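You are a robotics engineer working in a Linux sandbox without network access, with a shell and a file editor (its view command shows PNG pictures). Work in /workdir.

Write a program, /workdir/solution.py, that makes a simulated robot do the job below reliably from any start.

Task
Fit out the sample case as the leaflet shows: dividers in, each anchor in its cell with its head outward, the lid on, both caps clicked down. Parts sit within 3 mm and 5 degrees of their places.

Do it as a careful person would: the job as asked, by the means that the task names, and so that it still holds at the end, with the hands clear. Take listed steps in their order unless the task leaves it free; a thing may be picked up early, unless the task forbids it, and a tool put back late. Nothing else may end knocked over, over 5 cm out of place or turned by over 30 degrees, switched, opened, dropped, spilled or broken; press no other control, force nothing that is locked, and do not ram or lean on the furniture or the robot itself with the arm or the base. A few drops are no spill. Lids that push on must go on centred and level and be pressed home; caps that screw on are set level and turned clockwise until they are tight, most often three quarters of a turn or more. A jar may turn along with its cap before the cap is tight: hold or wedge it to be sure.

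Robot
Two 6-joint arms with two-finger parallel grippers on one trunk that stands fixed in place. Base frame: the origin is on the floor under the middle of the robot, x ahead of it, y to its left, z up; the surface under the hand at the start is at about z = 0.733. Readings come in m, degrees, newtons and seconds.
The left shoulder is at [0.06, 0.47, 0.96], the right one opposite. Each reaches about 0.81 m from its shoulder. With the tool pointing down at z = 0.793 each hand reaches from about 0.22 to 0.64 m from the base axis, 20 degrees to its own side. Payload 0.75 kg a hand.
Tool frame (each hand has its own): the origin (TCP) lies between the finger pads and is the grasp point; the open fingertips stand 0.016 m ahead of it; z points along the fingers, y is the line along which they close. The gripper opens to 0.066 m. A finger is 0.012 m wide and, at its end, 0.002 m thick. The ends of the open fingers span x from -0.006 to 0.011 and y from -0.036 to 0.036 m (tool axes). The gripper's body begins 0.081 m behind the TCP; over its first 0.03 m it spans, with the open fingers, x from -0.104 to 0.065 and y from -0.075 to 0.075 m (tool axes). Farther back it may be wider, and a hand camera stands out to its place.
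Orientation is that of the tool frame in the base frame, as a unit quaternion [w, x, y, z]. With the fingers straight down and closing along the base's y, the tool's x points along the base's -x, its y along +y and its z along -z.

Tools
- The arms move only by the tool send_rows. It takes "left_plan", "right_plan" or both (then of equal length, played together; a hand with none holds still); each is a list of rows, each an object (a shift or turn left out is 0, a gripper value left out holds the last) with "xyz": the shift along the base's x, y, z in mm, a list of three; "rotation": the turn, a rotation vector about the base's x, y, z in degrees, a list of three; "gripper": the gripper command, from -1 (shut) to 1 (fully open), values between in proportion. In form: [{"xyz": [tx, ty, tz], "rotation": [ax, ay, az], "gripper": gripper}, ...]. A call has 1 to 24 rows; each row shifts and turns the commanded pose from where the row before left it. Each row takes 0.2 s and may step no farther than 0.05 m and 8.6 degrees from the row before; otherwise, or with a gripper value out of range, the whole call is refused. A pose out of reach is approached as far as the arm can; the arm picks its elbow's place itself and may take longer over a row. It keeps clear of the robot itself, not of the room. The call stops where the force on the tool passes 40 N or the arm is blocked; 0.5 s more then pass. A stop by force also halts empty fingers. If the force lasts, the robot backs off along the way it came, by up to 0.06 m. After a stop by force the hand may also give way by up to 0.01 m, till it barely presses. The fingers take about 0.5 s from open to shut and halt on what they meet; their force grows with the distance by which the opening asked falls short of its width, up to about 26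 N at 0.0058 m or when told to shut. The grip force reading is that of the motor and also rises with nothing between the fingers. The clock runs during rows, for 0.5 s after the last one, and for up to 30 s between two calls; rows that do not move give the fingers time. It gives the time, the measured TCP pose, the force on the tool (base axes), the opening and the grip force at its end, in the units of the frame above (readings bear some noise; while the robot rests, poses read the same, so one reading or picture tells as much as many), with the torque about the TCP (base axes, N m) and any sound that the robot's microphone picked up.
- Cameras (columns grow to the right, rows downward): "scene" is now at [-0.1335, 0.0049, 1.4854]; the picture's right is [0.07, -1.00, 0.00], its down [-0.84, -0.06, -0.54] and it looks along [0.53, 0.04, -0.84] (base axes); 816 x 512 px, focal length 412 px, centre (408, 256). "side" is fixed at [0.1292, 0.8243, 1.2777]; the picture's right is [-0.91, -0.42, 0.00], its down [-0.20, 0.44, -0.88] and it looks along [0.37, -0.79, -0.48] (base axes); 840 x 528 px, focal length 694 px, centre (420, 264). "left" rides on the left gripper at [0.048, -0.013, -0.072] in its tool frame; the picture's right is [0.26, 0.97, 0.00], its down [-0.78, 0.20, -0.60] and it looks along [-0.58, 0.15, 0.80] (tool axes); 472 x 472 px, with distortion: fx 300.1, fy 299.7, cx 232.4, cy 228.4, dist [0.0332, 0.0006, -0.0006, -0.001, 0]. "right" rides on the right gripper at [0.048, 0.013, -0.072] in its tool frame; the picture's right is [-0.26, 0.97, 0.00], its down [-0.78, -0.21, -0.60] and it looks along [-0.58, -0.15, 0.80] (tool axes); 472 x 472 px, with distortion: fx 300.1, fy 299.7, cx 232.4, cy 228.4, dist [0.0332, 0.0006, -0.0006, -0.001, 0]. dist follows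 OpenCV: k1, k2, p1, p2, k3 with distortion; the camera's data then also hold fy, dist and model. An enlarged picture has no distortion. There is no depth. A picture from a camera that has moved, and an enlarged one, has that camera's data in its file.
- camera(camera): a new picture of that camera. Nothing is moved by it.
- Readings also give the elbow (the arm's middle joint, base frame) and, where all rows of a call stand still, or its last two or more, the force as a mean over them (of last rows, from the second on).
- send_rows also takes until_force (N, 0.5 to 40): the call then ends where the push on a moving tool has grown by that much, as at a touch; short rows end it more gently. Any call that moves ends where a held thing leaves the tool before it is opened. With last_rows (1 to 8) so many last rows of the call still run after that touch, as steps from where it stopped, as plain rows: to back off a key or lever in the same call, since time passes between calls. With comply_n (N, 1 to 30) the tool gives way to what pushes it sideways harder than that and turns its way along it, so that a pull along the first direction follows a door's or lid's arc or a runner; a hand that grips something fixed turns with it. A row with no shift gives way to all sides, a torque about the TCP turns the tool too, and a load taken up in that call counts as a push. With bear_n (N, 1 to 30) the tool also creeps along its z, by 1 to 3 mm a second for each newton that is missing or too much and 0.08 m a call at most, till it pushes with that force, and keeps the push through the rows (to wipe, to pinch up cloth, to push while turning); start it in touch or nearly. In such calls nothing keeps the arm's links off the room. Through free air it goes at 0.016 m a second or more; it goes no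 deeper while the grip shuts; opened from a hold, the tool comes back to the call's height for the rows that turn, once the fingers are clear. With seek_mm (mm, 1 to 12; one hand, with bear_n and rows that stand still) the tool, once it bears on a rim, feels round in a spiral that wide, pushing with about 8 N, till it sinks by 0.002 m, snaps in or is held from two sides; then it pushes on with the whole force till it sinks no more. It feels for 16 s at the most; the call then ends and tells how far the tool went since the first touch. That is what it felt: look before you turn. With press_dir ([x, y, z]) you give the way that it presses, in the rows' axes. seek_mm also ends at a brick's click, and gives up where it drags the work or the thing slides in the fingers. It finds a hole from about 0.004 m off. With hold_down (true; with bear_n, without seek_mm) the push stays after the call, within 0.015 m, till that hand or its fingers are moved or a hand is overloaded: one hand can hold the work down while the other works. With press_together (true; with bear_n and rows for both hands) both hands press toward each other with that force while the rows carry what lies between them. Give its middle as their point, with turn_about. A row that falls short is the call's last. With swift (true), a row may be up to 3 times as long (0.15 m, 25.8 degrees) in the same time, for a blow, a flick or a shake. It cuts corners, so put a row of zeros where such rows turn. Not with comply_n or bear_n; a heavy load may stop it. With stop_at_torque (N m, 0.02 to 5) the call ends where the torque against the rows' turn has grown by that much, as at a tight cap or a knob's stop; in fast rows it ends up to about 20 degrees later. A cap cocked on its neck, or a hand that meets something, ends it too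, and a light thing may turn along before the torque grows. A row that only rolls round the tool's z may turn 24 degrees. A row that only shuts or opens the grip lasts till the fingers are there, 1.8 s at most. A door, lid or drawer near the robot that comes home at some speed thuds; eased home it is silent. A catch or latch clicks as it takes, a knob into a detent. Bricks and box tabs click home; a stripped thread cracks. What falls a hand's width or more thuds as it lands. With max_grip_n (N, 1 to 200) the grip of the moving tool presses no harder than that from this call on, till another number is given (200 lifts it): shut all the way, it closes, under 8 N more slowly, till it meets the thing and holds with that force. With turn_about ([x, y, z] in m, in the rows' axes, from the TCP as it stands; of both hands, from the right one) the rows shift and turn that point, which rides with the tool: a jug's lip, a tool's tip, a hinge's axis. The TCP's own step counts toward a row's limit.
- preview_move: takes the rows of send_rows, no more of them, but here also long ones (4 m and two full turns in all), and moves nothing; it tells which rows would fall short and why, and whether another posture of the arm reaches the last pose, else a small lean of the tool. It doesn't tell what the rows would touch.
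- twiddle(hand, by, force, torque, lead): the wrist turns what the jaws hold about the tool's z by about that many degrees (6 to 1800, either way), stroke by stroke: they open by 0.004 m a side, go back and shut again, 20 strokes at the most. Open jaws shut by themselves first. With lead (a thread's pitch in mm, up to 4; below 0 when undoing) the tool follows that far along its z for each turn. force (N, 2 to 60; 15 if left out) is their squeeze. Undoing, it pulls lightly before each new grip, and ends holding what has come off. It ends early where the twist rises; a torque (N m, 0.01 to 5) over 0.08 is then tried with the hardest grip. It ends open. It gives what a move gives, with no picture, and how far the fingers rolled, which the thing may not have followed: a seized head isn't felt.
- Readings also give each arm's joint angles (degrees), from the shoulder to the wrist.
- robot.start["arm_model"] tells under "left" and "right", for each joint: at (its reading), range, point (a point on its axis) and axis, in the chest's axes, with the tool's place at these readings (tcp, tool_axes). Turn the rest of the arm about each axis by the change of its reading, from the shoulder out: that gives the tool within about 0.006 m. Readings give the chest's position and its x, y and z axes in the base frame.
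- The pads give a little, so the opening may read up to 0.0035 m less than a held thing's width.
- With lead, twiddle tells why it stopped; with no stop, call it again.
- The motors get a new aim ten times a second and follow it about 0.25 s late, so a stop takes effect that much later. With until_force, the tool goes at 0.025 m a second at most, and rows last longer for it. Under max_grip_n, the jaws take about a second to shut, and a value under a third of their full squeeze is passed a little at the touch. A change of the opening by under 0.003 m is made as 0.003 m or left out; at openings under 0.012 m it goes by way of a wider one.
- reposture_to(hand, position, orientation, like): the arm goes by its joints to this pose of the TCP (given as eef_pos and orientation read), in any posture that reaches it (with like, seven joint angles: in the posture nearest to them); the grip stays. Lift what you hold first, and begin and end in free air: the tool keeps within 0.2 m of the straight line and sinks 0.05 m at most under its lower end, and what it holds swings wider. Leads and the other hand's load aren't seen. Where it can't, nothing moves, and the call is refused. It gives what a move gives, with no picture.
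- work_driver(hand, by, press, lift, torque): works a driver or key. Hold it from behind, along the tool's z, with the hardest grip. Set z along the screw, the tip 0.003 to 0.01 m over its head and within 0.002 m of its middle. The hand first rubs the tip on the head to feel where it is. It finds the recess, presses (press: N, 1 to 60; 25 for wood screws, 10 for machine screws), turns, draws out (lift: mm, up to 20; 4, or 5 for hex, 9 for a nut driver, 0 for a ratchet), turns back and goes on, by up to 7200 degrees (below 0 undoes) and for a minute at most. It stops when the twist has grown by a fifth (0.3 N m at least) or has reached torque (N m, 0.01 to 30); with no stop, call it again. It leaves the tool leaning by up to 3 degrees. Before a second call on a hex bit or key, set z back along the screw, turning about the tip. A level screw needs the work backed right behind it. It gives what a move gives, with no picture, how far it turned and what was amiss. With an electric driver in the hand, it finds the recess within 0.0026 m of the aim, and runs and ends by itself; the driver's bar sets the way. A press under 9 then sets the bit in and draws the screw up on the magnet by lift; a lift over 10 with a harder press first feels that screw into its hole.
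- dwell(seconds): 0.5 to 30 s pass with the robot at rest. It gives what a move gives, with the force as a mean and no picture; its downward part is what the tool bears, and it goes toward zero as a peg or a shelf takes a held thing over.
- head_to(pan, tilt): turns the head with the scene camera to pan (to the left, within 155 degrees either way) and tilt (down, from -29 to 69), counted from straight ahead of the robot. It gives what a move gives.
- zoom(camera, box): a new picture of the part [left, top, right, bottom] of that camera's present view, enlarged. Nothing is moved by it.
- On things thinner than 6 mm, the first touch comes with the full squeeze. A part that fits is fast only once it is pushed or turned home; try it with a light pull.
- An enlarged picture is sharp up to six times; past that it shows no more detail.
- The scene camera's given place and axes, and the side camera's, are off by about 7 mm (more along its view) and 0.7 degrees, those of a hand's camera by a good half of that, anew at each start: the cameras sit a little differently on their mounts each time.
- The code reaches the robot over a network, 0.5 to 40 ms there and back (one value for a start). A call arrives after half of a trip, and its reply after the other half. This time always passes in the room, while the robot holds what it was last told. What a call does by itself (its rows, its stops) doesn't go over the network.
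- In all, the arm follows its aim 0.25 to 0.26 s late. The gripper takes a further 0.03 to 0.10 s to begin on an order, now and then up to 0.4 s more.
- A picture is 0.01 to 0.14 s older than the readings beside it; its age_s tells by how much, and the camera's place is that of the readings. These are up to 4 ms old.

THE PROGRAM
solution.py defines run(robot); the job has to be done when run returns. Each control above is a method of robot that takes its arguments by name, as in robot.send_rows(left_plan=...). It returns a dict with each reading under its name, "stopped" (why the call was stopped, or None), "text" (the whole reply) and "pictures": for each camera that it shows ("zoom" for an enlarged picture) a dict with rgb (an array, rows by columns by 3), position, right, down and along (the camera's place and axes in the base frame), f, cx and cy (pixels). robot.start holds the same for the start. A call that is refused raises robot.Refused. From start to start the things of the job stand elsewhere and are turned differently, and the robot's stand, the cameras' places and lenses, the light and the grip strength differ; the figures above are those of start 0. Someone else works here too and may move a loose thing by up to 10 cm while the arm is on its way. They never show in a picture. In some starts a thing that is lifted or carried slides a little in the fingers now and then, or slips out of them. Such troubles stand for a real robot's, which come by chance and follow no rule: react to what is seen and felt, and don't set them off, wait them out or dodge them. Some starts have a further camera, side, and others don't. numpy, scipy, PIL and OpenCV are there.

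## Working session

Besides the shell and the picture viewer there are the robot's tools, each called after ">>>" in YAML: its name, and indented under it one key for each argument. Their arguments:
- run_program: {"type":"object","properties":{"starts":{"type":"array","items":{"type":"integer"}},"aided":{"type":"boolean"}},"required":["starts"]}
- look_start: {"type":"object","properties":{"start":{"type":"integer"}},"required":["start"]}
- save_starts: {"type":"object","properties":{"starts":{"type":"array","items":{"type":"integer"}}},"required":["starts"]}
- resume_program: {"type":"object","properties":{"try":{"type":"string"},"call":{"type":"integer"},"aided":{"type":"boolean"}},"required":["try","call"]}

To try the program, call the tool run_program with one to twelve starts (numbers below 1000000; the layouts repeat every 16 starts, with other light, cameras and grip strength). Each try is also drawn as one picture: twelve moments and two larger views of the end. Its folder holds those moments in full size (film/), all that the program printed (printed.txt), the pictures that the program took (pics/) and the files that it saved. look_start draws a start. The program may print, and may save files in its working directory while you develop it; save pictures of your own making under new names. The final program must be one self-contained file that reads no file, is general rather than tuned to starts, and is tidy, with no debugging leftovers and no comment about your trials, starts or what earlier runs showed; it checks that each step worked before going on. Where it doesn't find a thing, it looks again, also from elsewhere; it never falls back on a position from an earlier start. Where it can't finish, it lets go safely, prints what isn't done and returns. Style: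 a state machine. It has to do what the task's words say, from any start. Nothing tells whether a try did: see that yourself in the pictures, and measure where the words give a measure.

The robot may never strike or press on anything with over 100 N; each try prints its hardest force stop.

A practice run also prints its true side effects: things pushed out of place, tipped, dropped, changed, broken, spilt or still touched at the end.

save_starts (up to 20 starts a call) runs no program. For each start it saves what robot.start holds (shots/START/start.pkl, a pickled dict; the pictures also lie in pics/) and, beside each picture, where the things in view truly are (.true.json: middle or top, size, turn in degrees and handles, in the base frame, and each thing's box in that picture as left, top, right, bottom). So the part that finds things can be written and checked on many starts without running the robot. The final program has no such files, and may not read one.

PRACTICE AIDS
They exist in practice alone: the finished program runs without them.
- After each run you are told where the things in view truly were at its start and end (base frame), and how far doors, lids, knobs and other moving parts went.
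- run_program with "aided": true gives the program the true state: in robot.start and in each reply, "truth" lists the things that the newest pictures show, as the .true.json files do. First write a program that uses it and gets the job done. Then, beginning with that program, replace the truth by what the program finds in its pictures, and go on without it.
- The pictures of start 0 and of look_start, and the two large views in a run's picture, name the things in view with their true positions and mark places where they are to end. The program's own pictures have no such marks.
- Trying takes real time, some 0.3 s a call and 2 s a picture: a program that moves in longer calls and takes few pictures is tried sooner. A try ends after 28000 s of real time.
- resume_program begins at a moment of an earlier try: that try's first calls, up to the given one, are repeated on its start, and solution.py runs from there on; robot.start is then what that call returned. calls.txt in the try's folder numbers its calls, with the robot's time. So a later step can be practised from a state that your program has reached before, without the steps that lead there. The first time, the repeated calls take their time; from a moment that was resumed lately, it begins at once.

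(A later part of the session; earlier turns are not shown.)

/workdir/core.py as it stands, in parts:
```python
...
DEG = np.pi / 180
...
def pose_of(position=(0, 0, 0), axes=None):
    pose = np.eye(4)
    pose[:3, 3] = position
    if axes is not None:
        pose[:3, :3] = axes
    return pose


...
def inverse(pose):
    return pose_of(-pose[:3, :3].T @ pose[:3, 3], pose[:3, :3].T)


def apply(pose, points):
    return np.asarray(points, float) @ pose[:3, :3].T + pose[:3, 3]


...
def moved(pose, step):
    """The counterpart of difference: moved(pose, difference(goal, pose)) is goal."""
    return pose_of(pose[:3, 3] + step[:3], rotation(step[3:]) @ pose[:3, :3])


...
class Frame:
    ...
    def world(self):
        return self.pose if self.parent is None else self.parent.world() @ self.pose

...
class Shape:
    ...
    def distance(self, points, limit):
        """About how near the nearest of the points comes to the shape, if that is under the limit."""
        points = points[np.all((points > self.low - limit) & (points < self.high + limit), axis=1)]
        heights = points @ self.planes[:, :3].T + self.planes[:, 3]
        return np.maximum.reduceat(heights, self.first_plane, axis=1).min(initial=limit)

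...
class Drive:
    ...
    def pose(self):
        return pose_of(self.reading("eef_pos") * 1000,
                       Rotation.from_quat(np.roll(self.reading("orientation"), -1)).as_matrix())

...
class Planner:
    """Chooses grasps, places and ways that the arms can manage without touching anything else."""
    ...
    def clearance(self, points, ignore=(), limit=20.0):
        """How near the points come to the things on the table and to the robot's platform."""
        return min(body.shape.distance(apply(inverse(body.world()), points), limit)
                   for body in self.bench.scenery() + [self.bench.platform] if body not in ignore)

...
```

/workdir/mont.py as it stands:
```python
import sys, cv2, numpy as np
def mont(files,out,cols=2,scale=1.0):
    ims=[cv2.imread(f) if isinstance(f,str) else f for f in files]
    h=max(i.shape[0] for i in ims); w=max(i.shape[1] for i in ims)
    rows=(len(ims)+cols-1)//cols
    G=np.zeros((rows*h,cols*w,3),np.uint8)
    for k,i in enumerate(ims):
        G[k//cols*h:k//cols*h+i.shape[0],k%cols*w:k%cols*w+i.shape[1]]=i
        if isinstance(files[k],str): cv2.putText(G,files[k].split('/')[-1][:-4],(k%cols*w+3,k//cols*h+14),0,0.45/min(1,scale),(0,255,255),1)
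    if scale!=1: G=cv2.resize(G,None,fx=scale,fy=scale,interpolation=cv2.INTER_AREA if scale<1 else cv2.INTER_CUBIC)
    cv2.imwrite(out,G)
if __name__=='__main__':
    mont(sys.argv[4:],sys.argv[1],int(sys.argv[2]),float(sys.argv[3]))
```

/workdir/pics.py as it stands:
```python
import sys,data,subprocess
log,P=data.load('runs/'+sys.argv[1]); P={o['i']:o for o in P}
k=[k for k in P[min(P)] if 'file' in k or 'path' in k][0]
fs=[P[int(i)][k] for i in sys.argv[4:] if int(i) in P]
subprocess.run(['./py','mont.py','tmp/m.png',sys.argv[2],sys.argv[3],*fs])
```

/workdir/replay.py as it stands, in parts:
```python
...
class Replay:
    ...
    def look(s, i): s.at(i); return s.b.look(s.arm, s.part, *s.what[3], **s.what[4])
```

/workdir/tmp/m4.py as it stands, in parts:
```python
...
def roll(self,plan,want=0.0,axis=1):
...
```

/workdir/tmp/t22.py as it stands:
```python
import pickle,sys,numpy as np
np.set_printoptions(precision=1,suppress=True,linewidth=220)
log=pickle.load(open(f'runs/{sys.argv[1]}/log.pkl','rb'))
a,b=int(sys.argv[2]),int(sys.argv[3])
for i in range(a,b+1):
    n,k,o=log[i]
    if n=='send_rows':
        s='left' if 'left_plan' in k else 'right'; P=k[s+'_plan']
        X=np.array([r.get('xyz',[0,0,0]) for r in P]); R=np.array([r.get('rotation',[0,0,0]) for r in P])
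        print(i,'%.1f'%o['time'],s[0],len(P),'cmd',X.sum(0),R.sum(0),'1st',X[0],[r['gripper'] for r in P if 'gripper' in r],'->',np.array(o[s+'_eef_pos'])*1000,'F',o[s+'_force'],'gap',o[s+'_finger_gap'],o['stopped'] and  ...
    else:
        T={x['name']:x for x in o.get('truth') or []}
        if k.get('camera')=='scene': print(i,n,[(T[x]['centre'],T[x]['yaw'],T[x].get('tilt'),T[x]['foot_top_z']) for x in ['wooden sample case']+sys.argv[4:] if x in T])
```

View /workdir/runs/024_start4/pics/000_scene.png

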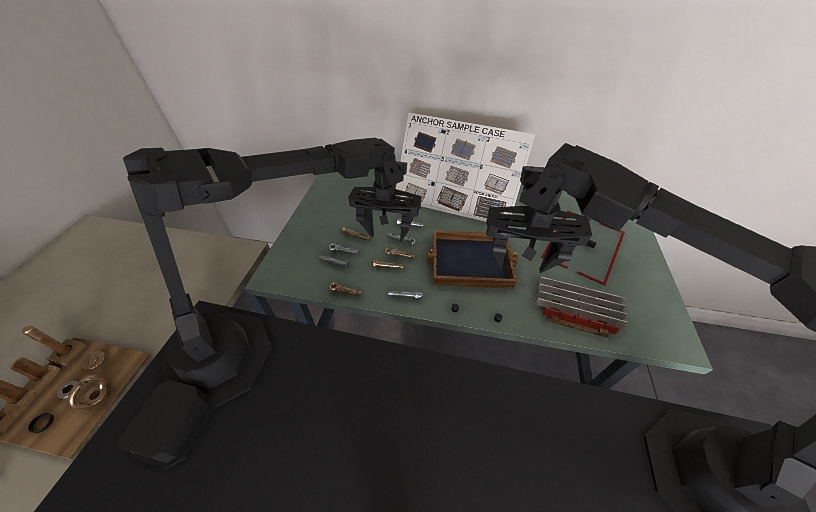

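```bash
cd /workdir && cat > tmp/t32.py <<'E'
from replay import *
R=Replay('runs/024_start4'); R.look(1386); b=R.b; P=Planner(b); a=b.arms[1]
g=inverse(a.hand.pose)@b.lid.world()
off=a.hand.pose@inverse(a.drive.pose())
o=R.log[1389][2]
T=pose_of(np.array(o['right_eef_pos'])*1000,Rotation.from_quat(np.roll(o['right_orientation'],-1)).as_matrix())
n=0
for i in (1390,1391,1392):
    for r in R.log[i][1]['right_plan']:
        T=moved(T,np.r_[r.get('xyz',[0,0,0]),np.array(r.get('rotation',[0,0,0]))*DEG]); L=off@T@g; pts=apply(L,b.lid.bounds); n+=1
        if n%3==0: print(i,L[:3,3].round(),'tilt %.0f low %.0f clear %.0f'%(np.arccos(L[2,2])/DEG,pts[:,2].min(),P.clearance(pts,[b.lid],100)), 'leaflet %.0f'%b.leaflet.shape.distance(apply(inverse(b.leaflet.world()),pts),100))
print(R.log[1390][2]['text'][:600]); print(R.log[1391][2]['text'][:300])
E
./py tmp/t32.py; cat src/50_chain.py | head -90
```

```text
1390 [ 699. -365.  134.] tilt 4 low 121 clear 100 leaflet 100
1390 [ 689. -353.  133.] tilt 9 low 107 clear 100 leaflet 100
1390 [ 671. -334.  131.] tilt 18 low 82 clear 93 leaflet 100
1390 [ 649. -308.  129.] tilt 30 low 50 clear 73 leaflet 100
1390 [ 621. -276.  128.] tilt 42 low 16 clear 44 leaflet 100
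1390 [ 589. -240.  126.] tilt 54 low -7 clear 0 leaflet 100
1390 [ 566. -215.  125.] tilt 60 low -11 clear -4 leaflet 100
1390 [ 548. -196.  125.] tilt 62 low -6 clear -0 leaflet 100
1391 [ 531. -176.  124.] tilt 64 low 2 clear -3 leaflet 100
1391 [ 513. -157.  124.] tilt 63 low -10 clear -6 leaflet 100
1391 [ 495. -138.  124.] tilt 61 low -16 clear -2 leaflet 100
1391 [ 477. -119.  123.] tilt 58 low -16 clear -4 leaflet 100
1391 [ 458. -103.  109.] tilt 52 low -21 clear -1 leaflet 100
1391 [428. -66. 114.] tilt 41 low 7 clear -3 leaflet 100
1391 [399. -37. 113.] tilt 28 low 40 clear 13 leaflet 100
1391 [375. -13. 113.] tilt 17 low 69 clear 37 leaflet 100
1392 [357.   5. 113.] tilt 8 low 90 clear 51 leaflet 100
1392 [345.  16. 113.] tilt 4 low 102 clear 53 leaflet 100
1392 [342.  20. 113.] tilt 4 low 101 clear 52 leaflet 100
1392 [345.  12.  44.] tilt 4 low 32 clear -1 leaflet 100
1392 [342.  13.  10.] tilt 5 low -3 clear -4 leaflet 100
time: 1961.4
left_eef_pos: [0.2721, 0.524, 1.0238]
left_orientation: [-0.015, 0.579, 0.815, 0.016]
left_force: [0.6, 0.7, -1.9]
left_wrist_torque: [-0.07, 0.06, -0.1]
left_finger_gap: 0.0661
left_finger_force: 0.0
left_joint angles: [-12.1, -26.4, 0.0, 122.5, -2.5, 83.7, -82.6]
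left_elbow: [-0.018, 0.4529, 1.255]
right_eef_pos: [0.5541, -0.213, 0.8879]
right_orientation: [0.193, -0.397, 0.897, 0.03]
right_force: [13.9, 6.3, -6.6]
right_wrist_torque: [-0.05, -0.15, 0.11]
right_finger_gap: 0.0597
right_finger_force: 33.2
right_joint angles: [26.6, 30.6, 0.0, 82.0, 3.3, 45.1, -23.0]
right_elbow: 
time: 1966.7
left_eef_pos: [0.2721, 0.524, 1.0238]
left_orientation: [-0.015, 0.579, 0.815, 0.016]
left_force: [0.8, 0.8, -1.0]
left_wrist_torque: [-0.05, 0.07, -0.06]
left_finger_gap: 0.0661
left_finger_force: 0.0
left_joint angles: [-12.1, -26.4, 0.0, 122.5, -2.5, 83.7, -82.6]
left_elbow: [-0.018,

# ----------------------------------------------------------------------------------------- kinematics

JOINTS = [0, 1, 3, 4, 5, 6]
JOINT_MARGINS = np.array([10, 2, 10, 10, 10, 10])  # degrees to keep from the ends of their ranges
WRIST_BEHIND = 200.0


def downward(yaw, lean=0.0):
    """The hand's axes, fingers down and camera toward yaw. A positive lean takes the wrist away from that side."""
    return turn(z=yaw) @ turn(x=np.pi) @ turn(y=lean)


def wrist_of(pose):
    return pose[:3, 3] - WRIST_BEHIND * pose[:3, 2]


class Chain:
    """The six joints of an arm, in the base frame."""

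    def __init__(self, start, side):
        model = start["arm_model"][side]
        chest = pose_of(np.array(start["chest position"]) * 1000, np.array(start["chest axes"]).T)
        self.at = np.array(model["at"])[JOINTS] * DEG
        self.limits = np.array(model["range"])[JOINTS] * DEG
        self.points = apply(chest, np.array(model["point"])[JOINTS] * 1000)
        self.axes = np.array([unit(chest[:3, :3] @ model["axis"][j]) for j in JOINTS])
        axes = Rotation.from_matrix(chest[:3, :3] @ np.array(model["tool_axes"]).T).as_matrix()
        self.tool = pose_of(apply(chest, np.array(model["tcp"]) * 1000), axes)

    @property
    def shoulder(self):
        return self.points[1]

    def adjusted(self, errors):
        """The chain in the table's frame, given the errors of its joints' zeros, its base and its tool."""
        base, other = moved(np.eye(4), errors[6:12]) @ shift(z=-USUAL_TABLE_HEIGHT), copy.copy(self)
        other.at = self.at - errors[:6]
        other.points, other.axes = apply(base, self.points), self.axes @ base[:3, :3].T
        other.tool = base @ self.tool @ shift(*errors[12:])
        return other

    def forward(self, joints):
        """The tool's pose, and its shift and turn per radian of each joint."""
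        pose, points, axes = np.eye(4), [], []
        for point, axis, angle in zip(self.points, self.axes, joints - self.at):
            points.append(apply(pose, point))
            axes.append(pose[:3, :3] @ axis)
            swing = rotation(axis * angle)
            pose = pose @ pose_of(point - swing @ point, swing)
        pose = pose @ self.tool
        return pose, np.hstack([np.cross(axes, pose[:3, 3] - points), axes]).T

    def stretch(self, pose):
        """How far the wrist is from the shoulder."""
        return norm(wrist_of(pose) - self.shoulder)

    def solve(self, goal):
        """The joint angles, with the elbow up and the wrist bent down, that come nearest to a pose."""
        joints = np.array([0, 20, 90, 0, 0, 0]) * DEG
        swing = bearing(wrist_of(goal) - self.shoulder) - bearing(wrist_of(self.tool) - self.shoulder)
        joints[0] = self.at[0] + self.axes[0, 2] * wrap(swing)
        for _ in range(12):
            pose, rates = self.forward(joints)
            miss = wrist_of(goal) - wrist_of(pose)
            if norm(miss) < 1:
                break
            wrist_rates = rates[:3, :3] - WRIST_BEHIND * np.cross(rates[3:, :3].T, pose[:3, 2]).T
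            joints[:3] += np.clip(np.linalg.solve(wrist_rates, miss), -0.5, 0.5)
            joints[2] = max(joints[2], 5 * DEG)
        pose, rates = self.forward(joints)
        roll, bend = rates[3:, 3], rates[3:, 4]
        wrist = np.column_stack([roll, bend, np.cross(roll, bend)])
        joints[3:] = Rotation.from_matrix(wrist.T @ goal[:3, :3] @ pose[:3, :3].T @ wrist).as_euler("XYX")
        return self.refine(goal, joints)

    def refine(self, goal, joints):
        for _ in range(2):
            pose, rates = self.forward(joints)
            joints = joints + np.clip(np.linalg.solve(rates, difference(goal, pose)), -0.1, 0.1)
        return joints

    def strain(self, pose):
        """0 for a pose that the arm takes with ease, 1 at the bounds of what it should be asked."""
        if self.stretch(pose) > 601:
            return 1 + (self.stretch(pose) - 590) / 30
        joints = self.solve(pose)
        room = np.minimum(joints - self.limits[:, 0], self.limits[:, 1] - joints) / DEG
        return max(0.0, (self.stretch(pose) - 520) / 70, 1 + (JOINT_MARGINS - room).max() / 12,
                   (abs(joints[3]) / DEG - 65) / 20, (28 - joints[4] / DEG) / 14)
```

```bash
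cd /workdir && awk '$1>=245 && $1<=276' runs/024_start3/printed.txt | grep -v " go " | cut -c1-170; ./py mont.py tmp/m.png 1 0.9 runs/024_start3/o0256.jpg runs/024_start3/o0260.jpg runs/024_start3/o0276.jpg;  ./py tmp/t22.py 024_start3 244 256 "red cross divider" | grep zoom
```

```text
 245  318   gap 0 -> 2.0 24.2
 251  326 look r cross divider 0.93 0.95 0.00 0.99 1.00 0.00 dh [ 1.6 -0.9 -0.4 -0.2  0.1  0.2] grip [ 0.9 -0.7  1.9 -0.1  4.   0.5]
 256  330 look r cross divider 0.93 0.95 0.00 0.99 1.00 0.00 dh [-0.4  0.4  0.1 -0.1  0.3  0.2] grip [ 1.  -0.5  0.8  0.2  3.8  0.4]
 260  334 look r cross divider 0.94 0.94 0.00 1.00 1.00 0.00 dh [ 0.2  0.2 -0.2  0.1 -0.  -0. ] grip [ 0.8 -0.5  0.5  0.1  3.3  0.3]
 260  334   sink (32.0, 25.0) [-0.4 -1.7 26.2 -0.4 -2.  24.2]
 264  337 look r cross divider 0.95 0.94 0.00 1.00 1.00 0.00 dh [-0.1  0.1 -0.4  0.1  0.   0. ] grip [ 0.9 -0.4 -0.2  0.2  1.9  0.1]
 264  337   sink (19.0,) [ 0.4 -0.7 24.4  0.4 -0.2 19.4]
 268  341 look r cross divider 0.93 0.94 0.00 1.00 1.00 0.00 dh [-0.6 -0.2  0.2 -0.   0.  -0.1] grip [-0.2 -0.3 -0.7 -0.3 -5.6 -0.1]
 268  341   sink (-1,) [-0.6  1.2 26.6 -2.1  0.1  3.6]
 271  345   pressed 5 None [348.42  30.33  54.04] [[353.5, 25.1, 788.5], [353.2, 24.8, 788.5], [353.5, 25.2, 790.5]] [-5.1, -8.7, 8.9]
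 272  347   gap 16.0 -> 16.1 0.1
 276  348 look r cross divider 0.74 0.87 0.00 0.88 0.00 0.00 dh [ 1.7 -3.6  3.1  0.4 -0.   1.2]
 276  348 SEATED cross divider [-0.6 -1.1 -0.   0.6 -1.1  0. ] true [-1.  -1.  14.5]
 276  348 SEAT long divider 1 right [0. 0.]
244 zoom [([0.354, 0.025, 0.762], -91.0, 0, [0.737, 0.787]), ([0.327, -0.387, 0.76], -67.0, 0, [0.746, 0.775])]
250 zoom [([0.354, 0.025, 0.762], -91.0, 0, [0.737, 0.787]), ([0.354, 0.025, 0.798], -1.0, 1, [0.783, 0.813])]
255 zoom [([0.354, 0.025, 0.762], -91.0, 0, [0.737, 0.787]), ([0.352, 0.025, 0.793], -1.0, 4, [0.772, 0.814])]
```

View /workdir/tmp/m.png

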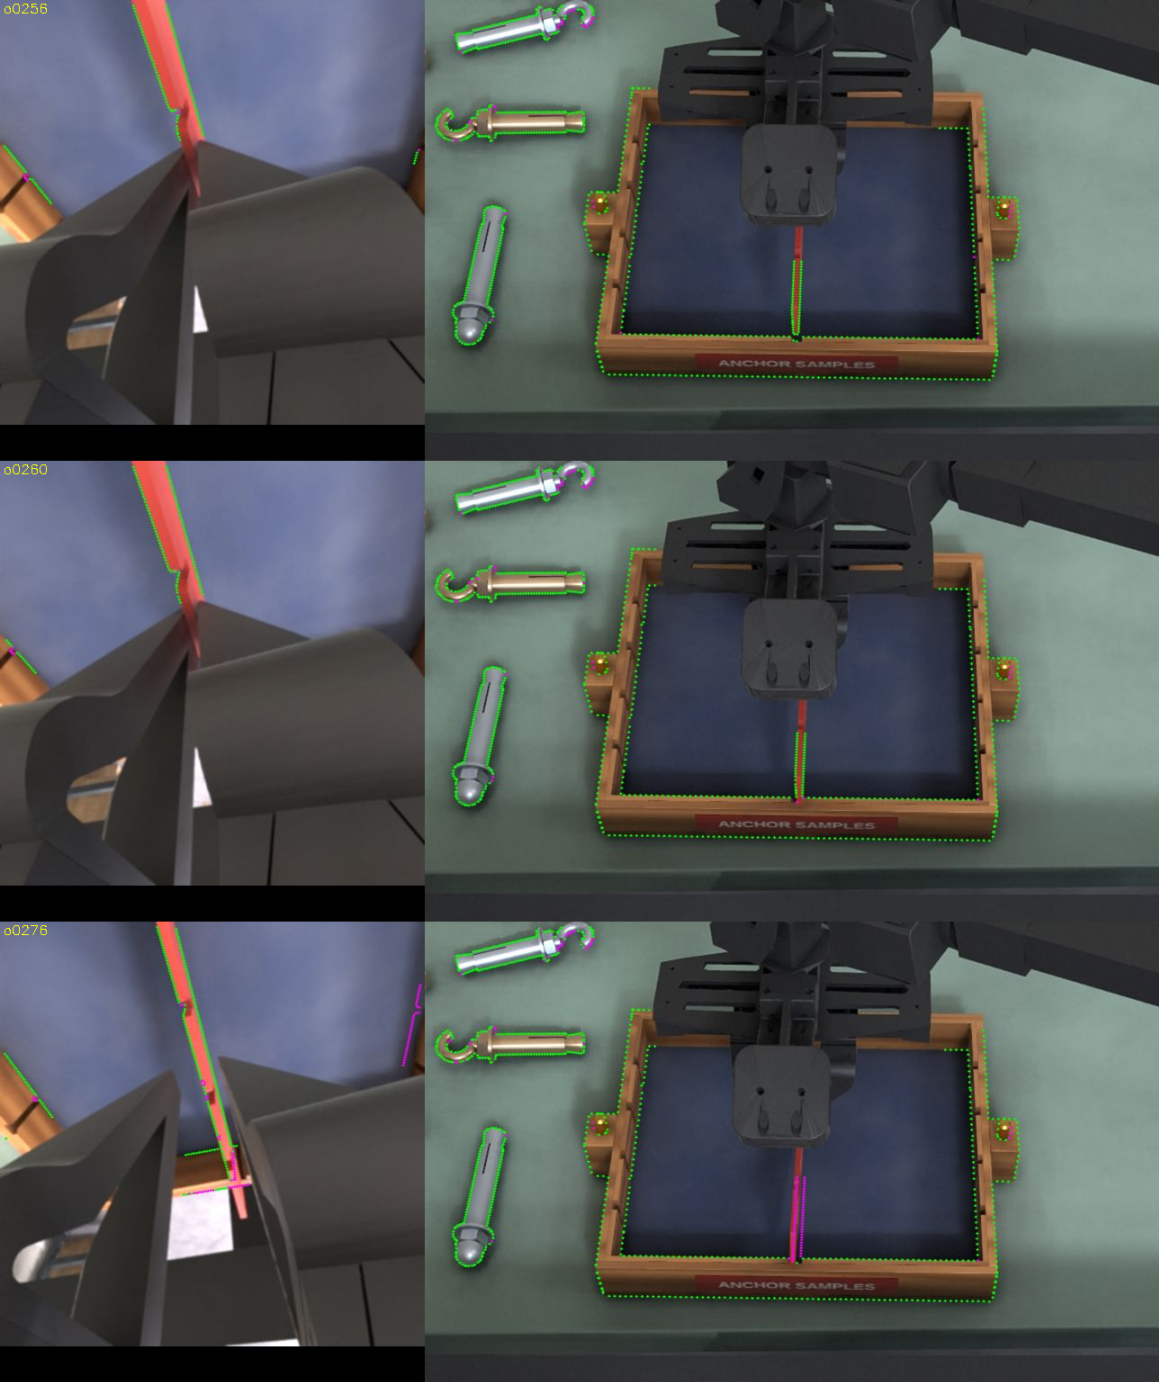

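```bash
cd /workdir && ./py pics.py 024_start3 4 1 251 256 221 220; for d in runs/02[2-4]_start*; do echo -n "$d: "; grep " look " $d/printed.txt | grep grip | sed 's/dh.*//' | awk '{s=$4; n[s]++; if ($(NF-3)=="0.00") z[s]++} END {for (k in n) printf "%s %d/%d  ", k, z[k], n[k]; print ""}'; done
```

```text
runs/022_start0: l 5/49  r 1/38  
runs/022_start2: l 7/43  r 0/25  
runs/022_start3: l 3/42  r 30/40  
runs/022_start5: l 4/38  r 0/25  
runs/022_start7: l 4/11  r 1/27  
runs/022_start9: l 1/28  r 1/35  
runs/023_start10: l 2/28  r 0/5  
runs/023_start3: l 3/31  r 5/5  
runs/023_start4: 
runs/023_start8: l 41/44  r 0/6  
runs/024_start1: l 2/44  r 1/60  
runs/024_start11: l 4/53  r 0/44  
runs/024_start3: l 3/3  r 9/9  
runs/024_start4: l 4/42  r 1/26  
runs/024_start6: l 2/43  r 1/49  
runs/024_start7: l 4/47  r 1/36  
runs/024_start8: l 2/46  r 0/33  
runs/024_start9: l 2/42  r 1/38  
```

View /workdir/tmp/m.png

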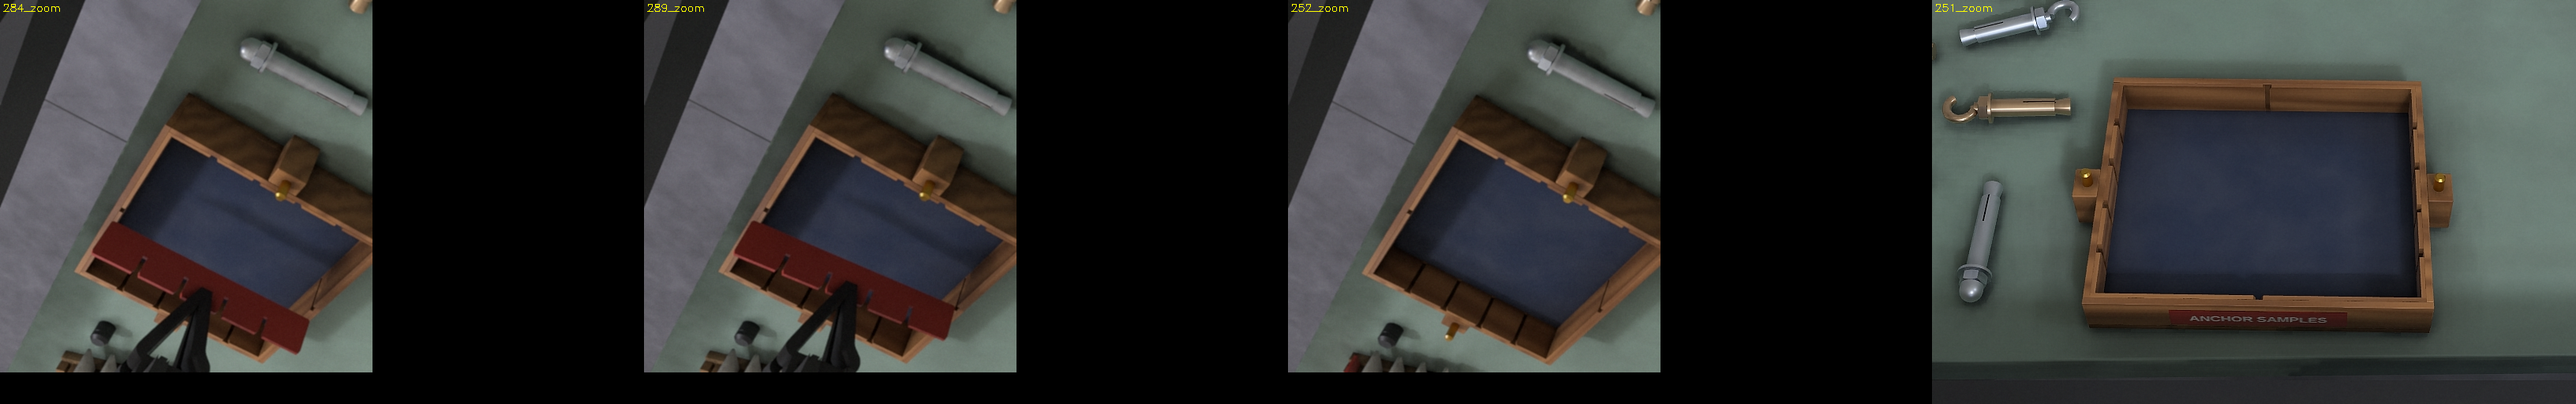

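```bash
cd /workdir && sed -n 90,130p src/50_chain.py; cat src/30_vision.py
```

```text
                   (abs(joints[3]) / DEG - 65) / 20, (28 - joints[4] / DEG) / 14)


class Calibration:
    """Learns an arm's true chain from the poses in which its hand was seen."""

    PRIOR = np.r_[np.array([1, 1.1, 1.2, 2, 1.8, 2.8]) * DEG, spread(10, 10, 8, 0.2, 0.2, 0.7), 2, 1, 1]
    NOISE = spread(1.2, 1.2, 1.2, 0.25, 0.25, 0.25)

    def __init__(self, chain):
        self.given, self.sightings = chain, []
        self.errors, self.covariance = np.zeros(15), np.diag(self.PRIOR ** 2)
        self.chain = chain.adjusted(self.errors)

    def predict(self, joints):
        """The hand's pose, and its shift and turn per unit of each error."""
        pose, rates = self.chain.forward(joints)
        base = np.eye(6)
        base[:3, 3:] = np.cross(np.eye(3), pose[:3, 3]).T
        return pose, np.hstack([rates, base, np.vstack([pose[:3, :3], np.zeros((3, 3))])])

    def doubt(self, joints):
        """The covariance of the predicted pose."""
        rates = self.predict(joints)[1]
        return rates @ self.covariance @ rates.T + np.diag(self.NOISE ** 2)

    def learn(self, joints, pose, covariance):
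        self.sightings = [s for s in self.sightings if norm(s[0] - joints) > 8 * DEG][-50:]
        self.sightings.append((joints, pose, np.linalg.inv(covariance + np.diag(self.NOISE ** 2))))
        for _ in range(3):
            matrix, vector = np.diag(1 / self.PRIOR ** 2), -self.errors / self.PRIOR ** 2
            for at, seen, weight in self.sightings:
                predicted, rates = self.predict(at)
                miss = difference(seen, predicted)
                weight = weight / np.sqrt(1 + miss @ weight @ miss / 16)
                matrix, vector = matrix + rates.T @ weight @ rates, vector + rates.T @ weight @ miss
            self.covariance = np.linalg.inv(matrix)
            self.errors = self.errors + self.covariance @ vector
            self.chain = self.given.adjusted(self.errors)


# --------------------------------------------------------------------------------------------- vision

# Per colour, counted from the table's green: mean log(red / green), log(blue / green) and log(brightness),
# their standard deviations, and the correlation of the first two.
PALETTE = np.array([
    [0.00, 0.00, -0.10, 0.032, 0.042, 0.35, -0.45],
    [0.46, -0.29, -0.42, 0.065, 0.080, 0.40, -0.3],
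    [0.04, 0.29, -0.70, 0.045, 0.060, 0.35, -0.6],
    [1.00, -0.08, -0.55, 0.200, 0.070, 0.40, -0.2],
    [0.15, 0.025, -0.05, 0.040, 0.040, 0.45, -0.4],
    [0.12, 0.10, -1.05, 0.045, 0.055, 0.30, -0.3],
    [0.27, -0.14, 0.00, 0.070, 0.070, 0.40, -0.5],
    [0.085, 0.12, 0.15, 0.045, 0.045, 0.38, 0.1],
    [0.45, -0.93, -0.45, 0.140, 0.250, 0.45, -0.7],
    [0.335, -0.215, -0.75, 0.045, 0.055, 0.35, -0.4],
    [0.11, 0.07, 0.35, 0.045, 0.050, 0.35, -0.3],
])
# In the case's narrow cells there is deep shade, and the metals mirror the wood.
CELL_PALETTE = PALETTE.copy()
CELL_PALETTE[[FELT, WHITE, GOLD, SILVER]] = [
    [0.14, 0.16, -1.80, 0.070, 0.080, 0.45, -0.6],
    [0.19, 0.03, -0.60, 0.050, 0.040, 0.30, -0.4],
    [0.62, -0.55, -0.45, 0.090, 0.120, 0.35, -0.7],
    [0.30, -0.10, -0.20, 0.110, 0.120, 0.35, -0.85],
]
# The lid's pane lays a grey veil over what is behind it.
PANE_PALETTE = PALETTE.copy()
PANE_PALETTE[[TABLE, WOOD, FELT, RED, WHITE, GOLD, SILVER, BRASS, RACK]] = [
    [0.03, 0.08, -0.25, 0.045, 0.045, 0.25, -0.3],
    [0.20, 0.02, -0.38, 0.050, 0.050, 0.22, -0.5],
    [0.09, 0.10, -0.52, 0.030, 0.045, 0.18, -0.5],
    [0.43, 0.04, -0.20, 0.120, 0.045, 0.25, 0.0],
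    [0.08, 0.08, -0.10, 0.030, 0.045, 0.35, -0.5],
    [0.18, -0.05, -0.05, 0.040, 0.055, 0.25, -0.5],
    [0.03, 0.12, 0.20, 0.040, 0.055, 0.30, -0.5],
    [0.27, -0.20, -0.30, 0.060, 0.150, 0.25, -0.5],
    [0.20, 0.00, -0.35, 0.050, 0.055, 0.25, -0.5],
]
EDGE_MARGIN = 3  # pixels from an edge at which the colours of its sides are read
MIRROR_DEPTH = 6  # pixels along its outline in which silver may mirror the table


def tints(rgb):
    """log(red / green), log(blue / green) and log(brightness)."""
    logs = np.log(rgb + 8.0)
    return np.stack([logs[..., 0] - logs[..., 1], logs[..., 2] - logs[..., 1],
                     np.log(rgb.mean(axis=-1) + 8.0)], axis=-1)


def unlikeness(tint, colour):
    """The squared distance of tints from a row of a palette, in standard deviations."""
    model = colour.astype(np.float32)
    z, rho = (tint - model[..., :3]) / model[..., 3:6], model[..., 6]
    return (z[..., 0] ** 2 - 2 * rho * z[..., 0] * z[..., 1] + z[..., 1] ** 2) / (1 - rho ** 2) + z[..., 2] ** 2


class Camera(Frame):
    """A camera's frame (x right, y down, z ahead) and the tint in which it sees the table."""

    def __init__(self, name, picture, pose, parent=None):
        super().__init__(pose, parent)
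        self.name, self.f = name, picture["f"]
        self.centre = np.array([picture["cx"], picture["cy"]])
        self.size = np.array(picture["rgb"].shape[1::-1])
        self.table_tint = None

    def box_around(self, points):
        """The part of the camera's full view that holds the points, or None if they are out of view."""
        local = apply(inverse(self.world()), points)
        pixels = local[:, :2] / np.maximum(local[:, 2:], 10) * self.f + self.centre
        low, high = np.maximum(pixels.min(axis=0), 0), np.minimum(pixels.max(axis=0), self.size)
        if np.any(high <= low):
            return None
        half = self.size * np.max(np.r_[(high - low) / self.size, 1 / 6]) / 2
        middle = np.clip((low + high) / 2, half, self.size - half)
        return [int(round(v)) for v in np.r_[middle - half, middle + half]]


def given_pose(picture):
    """The camera's pose in the base frame, as the robot tells it."""
    axes = np.column_stack([picture["right"], picture["down"], picture["along"]])
    return pose_of(np.array(picture["position"]) * 1000, Rotation.from_matrix(axes).as_matrix())


class View:
    """A picture without distortion, and the camera that took it."""

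    def __init__(self, camera, picture):
        self.camera, self.f = camera, picture["f"]
        self.centre = np.array([picture["cx"], picture["cy"]]) - 0.5
        self.rgb = cv2.GaussianBlur(np.asarray(picture["rgb"], np.float32), (0, 0), 0.7)
        self.size = np.array(self.rgb.shape[1::-1])
        self.table_tint = camera.table_tint = self.find_table_tint(camera.table_tint)

    def find_table_tint(self, guess):
        """The commonest green of the picture, or the green that is nearest to the guess."""
        tint = tints(cv2.resize(self.rgb, None, fx=0.125, fy=0.125, interpolation=cv2.INTER_AREA)).reshape(-1, 3)
        tint = tint[(np.abs(tint[:, 0] + tint[:, 1] + 0.21) < 0.09) & (tint[:, 0] < 0.03) & (tint[:, 2] > np.log(45))]
        if guess is None:
            guesses = np.vstack([[-0.1, -0.1, np.log(120)], tint[::8]])
            guess = guesses[np.argmax((np.linalg.norm(guesses[:, None, :2] - tint[:, :2], axis=2) < 0.02).sum(axis=1))]
        for radius in (0.05, 0.03):
            near = np.linalg.norm(tint[:, :2] - guess[:2], axis=1) < radius
            if near.sum() > 60:
                guess = np.median(tint[near], axis=0)
        return guess

    def tints(self, rgb):
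        return tints(rgb) - self.table_tint.astype(np.float32)

    def pixels(self, local):
        return local[..., :2] / np.maximum(local[..., 2:], 1e-3) * self.f + self.centre

    def project(self, points):
        return self.pixels(apply(inverse(self.camera.world()), points))

    def rays(self, pixels):
        return np.column_stack([(pixels - self.centre) / self.f, np.ones(len(pixels))])

    def contains(self, pixels, margin=0):
        return np.all((pixels >= margin) & (pixels <= self.size - 1 - margin), axis=-1)

    def sample(self, pixels):
        pixels = pixels.astype(np.float32)
        return cv2.remap(self.rgb, pixels[..., 0], pixels[..., 1], cv2.INTER_LINEAR, borderMode=cv2.BORDER_REPLICATE)

    def cast(self, pixels, bodies):
        """The depth and the colour that the models predict at the pixels, and whether that lies behind a pane."""
        rays, eye = self.rays(pixels), self.camera.world()
        depth, colour, pane_depth = np.full(len(rays), np.inf), np.full(len(rays), TABLE), np.inf
        for body in bodies:
            local = inverse(body.world()) @ eye
            its_depth, its_colour = body.shape.hit(local[:3, 3], rays @ local[:3, :3].T)
            nearer = its_depth < depth
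            depth[nearer], colour[nearer] = its_depth[nearer], its_colour[nearer]
            if body.pane:
                pane_depth = body.pane.hit(local[:3, 3], rays @ local[:3, :3].T)[0]
        return depth, colour, pane_depth < depth

    def silhouette(self, body, count):
        """Points spread along the silhouettes of a body's pieces (camera frame), and their outward normals."""
        shape, local = body.shape, inverse(self.camera.world()) @ body.world()
        facing = shape.planes @ inverse(local)[:, 3] > 0
        edges = shape.edges[facing[shape.edges[:, 2]] != facing[shape.edges[:, 3]]]
        a, b = apply(local, shape.points[edges[:, 0]]), apply(local, shape.points[edges[:, 1]])
        across = np.cross(a, b)
        across *= -np.sign(np.sum(across * apply(local, shape.middles[edges[:, 4]]), axis=1))[:, None]
        low, high = (5 - self.centre) / self.f, (self.size - 6 - self.centre) / self.f
        walls = np.array([[1, 0, -low[0]], [0, 1, -low[1]], [-1, 0, high[0]], [0, -1, high[1]]])
        at_a, rate = a @ walls.T, (b - a) @ walls.T + 1e-12
        begin = np.maximum(np.where(rate > 0, -at_a / rate, 0).max(axis=1), 0)
        end = np.minimum(np.where(rate < 0, -at_a / rate, 1).min(axis=1), 1)
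        seen = end > begin
        a, b, across = (a + (b - a) * begin[:, None])[seen], (a + (b - a) * end[:, None])[seen], across[seen]
        lengths = np.linalg.norm(self.pixels(b) - self.pixels(a), axis=1)
        spacing, ends = max(3.0, lengths.sum() / count), np.cumsum(lengths)
        marks = np.arange(spacing / 2, lengths.sum() - 1e-6, spacing)
        edge = np.searchsorted(ends, marks)
        share = ((ends[edge] - marks) / lengths[edge])[:, None]
        weight_a, weight_b = share / a[edge, 2:], (1 - share) / b[edge, 2:]
        normals = across[edge, :2] / (np.linalg.norm(across[edge, :2], axis=1, keepdims=True) + 1e-12)
        return (a[edge] * weight_a + b[edge] * weight_b) / (weight_a + weight_b), normals


class Outline:
    """The places where a view should show a body's edge, and the matching edges that it shows near them."""

    def __init__(self, view, body, bodies, reach):
        self.view, self.body, self.reach = view, body, int(np.ceil(reach))
        local, normals = view.silhouette(body, 1600 if len(body.shape.pieces) > 20 else 450)
        pixels = view.pixels(local)
        probes = [pixels + normals * offset for offset in (-EDGE_MARGIN, 0.4, EDGE_MARGIN + 1)]
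        depth, colour, veiled = (v.reshape(3, -1) for v in view.cast(np.vstack(probes), bodies))
        keep = ((depth[1] > local[:, 2] * (1 - 2 / view.f) - 0.5) & (colour[1] == colour[2])
                & (colour[0] != colour[2]) & np.isin(colour[0], body.shape.colours) & np.all(colour != UNKNOWN, axis=0))
        self.points = apply(inverse(body.world()) @ view.camera.world(), local[keep])
        self.pixels, self.normals = pixels[keep], normals[keep]
        self.colours, self.veiled = colour[::2, keep, None], veiled[::2, keep, None, None]
        self.count = int(keep.sum())
        self.offsets, self.quality = self.find_edges() if self.count else (None, None)
        self.misfit = np.full(self.count, np.inf)

    def find_edges(self):
        """Along each normal, the offsets of the three likeliest edges, and how likely they are."""
        margin, depth = EDGE_MARGIN, MIRROR_DEPTH if SILVER in self.body.shape.colours else 0
        steps = np.arange(-self.reach - margin - depth, self.reach + margin + 1)
        line = self.pixels[:, None] + steps[None, :, None] * self.normals[:, None]
        along = (self.normals[:, ::-1] * [1, -1])[:, None]
        rgb = np.mean([self.view.sample(line + along * k) for k in (-1.5, 0, 1.5)], axis=0)
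        tint = self.view.tints(rgb)
        plain, in_cell = (unlikeness(tint, np.where(self.veiled, PANE_PALETTE[self.colours], palette[self.colours]))
                          for palette in (PALETTE, CELL_PALETTE))
        as_inside, as_outside = np.minimum(plain, in_cell + 2)
        inward = 1 / (1 + ((as_inside + 3) / (as_outside + 3)) ** 2)
        within, without = inward / (1 + (as_inside / 30) ** 2), (1 - inward) / (1 + (as_outside / 30) ** 2)
        match = (np.max([within[:, k:k + 2 * self.reach + 1] for k in range(depth + 1)], axis=0)
                 * without[:, depth + 2 * margin:])
        change = rgb[:, depth + 2:] - rgb[:, depth:-2]
        change = np.linalg.norm(change - 0.7 * change.mean(axis=2, keepdims=True), axis=2)
        before, here, after = (change[:, margin - 1 + k:change.shape[1] - margin + 1 + k] for k in (-1, 0, 1))
        score = match * ((here >= before) & (here > after)) * here / (here + 6)
        best = np.argsort(-score, axis=1)[:, :3]
        fraction = (after - before) / (2 * np.maximum(2 * here - before - after, 1e-6))
        return best - self.reach + np.take_along_axis(fraction, best, 1), np.take_along_axis(score, best, 1)

    def common_shift(self):
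        """The offsets along the normals under the one shift in the picture that suits the most edges."""
        width = max(1.5, self.reach / 7)
        steps = np.arange(-7, 8) * self.reach / 7
        shifts = np.array([s for s in itertools.product(steps, steps) if norm(s) <= self.reach + 0.1])
        offsets = shifts @ self.normals.T
        votes = (self.quality / (1 + ((self.offsets - offsets[..., None]) / width) ** 2)).max(axis=2).sum(axis=1)
        return offsets[np.argmax(votes * (1 - 0.15 * np.linalg.norm(shifts, axis=1) / self.reach))]

    def equations(self, frames, width, expected=0.0):
        """The misfits in pixels, their weights, and how they change with small motions of the frames."""
        view, eye = self.view, self.view.camera.world()
        world = apply(self.body.world(), self.points)
        local = apply(inverse(eye), world)
        misfits = self.offsets - np.sum((view.pixels(local) - self.pixels) * self.normals, axis=1)[:, None]
        weights = self.quality * (self.quality > 0.08) / (1 + ((misfits.T - expected).T / width) ** 2) ** 2
        pick = np.arange(self.count), weights.argmax(axis=1)
        self.misfit = np.where(weights[pick] > 0, misfits[pick], np.inf)
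        slope = np.column_stack([self.normals, -np.sum(self.normals * local[:, :2], axis=1) / local[:, 2]])
        slope = (slope * view.f / local[:, 2:]) @ eye[:3, :3].T
        rows = np.zeros((self.count, 6 * len(frames)))
        for i, frame in enumerate(frames):
            sign = (frame in self.body.lineage()) - (frame in view.camera.lineage())
            if sign:
                pose = frame.world()
                rows[:, 6 * i:6 * i + 3] = sign * slope @ pose[:3, :3]
                rows[:, 6 * i + 3:6 * i + 6] = sign * np.cross(world - pose[:3, 3], slope) @ pose[:3, :3]
        return misfits[pick], weights[pick], rows


class Fit:
    """Moves the free frames until the targets' outlines lie on the edges that the views show.

    free gives for each such frame how far it may be off, as standard deviations in its level axes.
    bodies are all that may be in the pictures. reach is how far off an edge is sought, in mm at the target.
    """

    def __init__(self, views, targets, bodies, free, reach):
        self.frames = list(free)
        self.before = [frame.pose for frame in self.frames]
        self.stiffness = block_diag(*[frame.level_axes().T @ np.diag(1 / np.maximum(free[frame], 1e-5) ** 2)
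                                      @ frame.level_axes() for frame in self.frames])
        self.information = self.stiffness
        reaches = [reach]
        while reaches[-1] > 1.6:
            reaches.append(reaches[-1] / 3)
        for stage, distance in enumerate(reaches):
            outlines = (Outline(view, body, bodies, self.in_pixels(distance, view, body))
                        for view in views for body in targets)
            self.outlines = [outline for outline in outlines if outline.count >= 4]
            if stage == 0 and reach > 2:
                self.step(0.3, [outline.common_shift() for outline in self.outlines])
            for width in (0.4, 0.25, 0.15, 0.1):
                self.step(width)

    @staticmethod
    def in_pixels(distance, view, body):
        depth = norm(body.world()[:3, 3] - view.camera.world()[:3, 3])
        return np.clip(distance * view.f / max(depth, 90), 4, 70)

    def step(self, width, expected=None):
        local = [difference(inverse(before) @ frame.pose, np.eye(4)) for frame, before in zip(self.frames, self.before)]
        matrix, vector = self.stiffness.copy(), -self.stiffness @ np.concatenate(local)
        for i, outline in enumerate(self.outlines):
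            misfits, weights, rows = outline.equations(self.frames, max(1.2, width * outline.reach),
                                                       0.0 if expected is None else expected[i])
            matrix += rows.T @ (rows * weights[:, None])
            vector += rows.T @ (weights * misfits)
        self.information = matrix
        for frame, change in zip(self.frames, np.linalg.solve(matrix, vector).reshape(-1, 6)):
            frame.pose = frame.pose @ moved(np.eye(4), change)

    def misfits(self, body=None, camera=None):
        return np.concatenate([np.zeros(0)] + [o.misfit for o in self.outlines
                                               if body in (None, o.body) and camera in (None, o.view.camera)])

    def matches(self, body=None, camera=None):
        """How many points of the outline lie on an edge."""
        return int(np.sum(np.abs(self.misfits(body, camera)) < 1.5))

    def share(self, body=None, camera=None):
        """The share of the outline that lies on an edge."""
        return self.matches(body, camera) / max(len(self.misfits(body, camera)), 10)

    def covariance(self, frame):
        at = 6 * self.frames.index(frame)
        return np.linalg.inv(self.information)[at:at + 6, at:at + 6]

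    def undo(self):
        for frame, pose in zip(self.frames, self.before):
            frame.pose = pose
```

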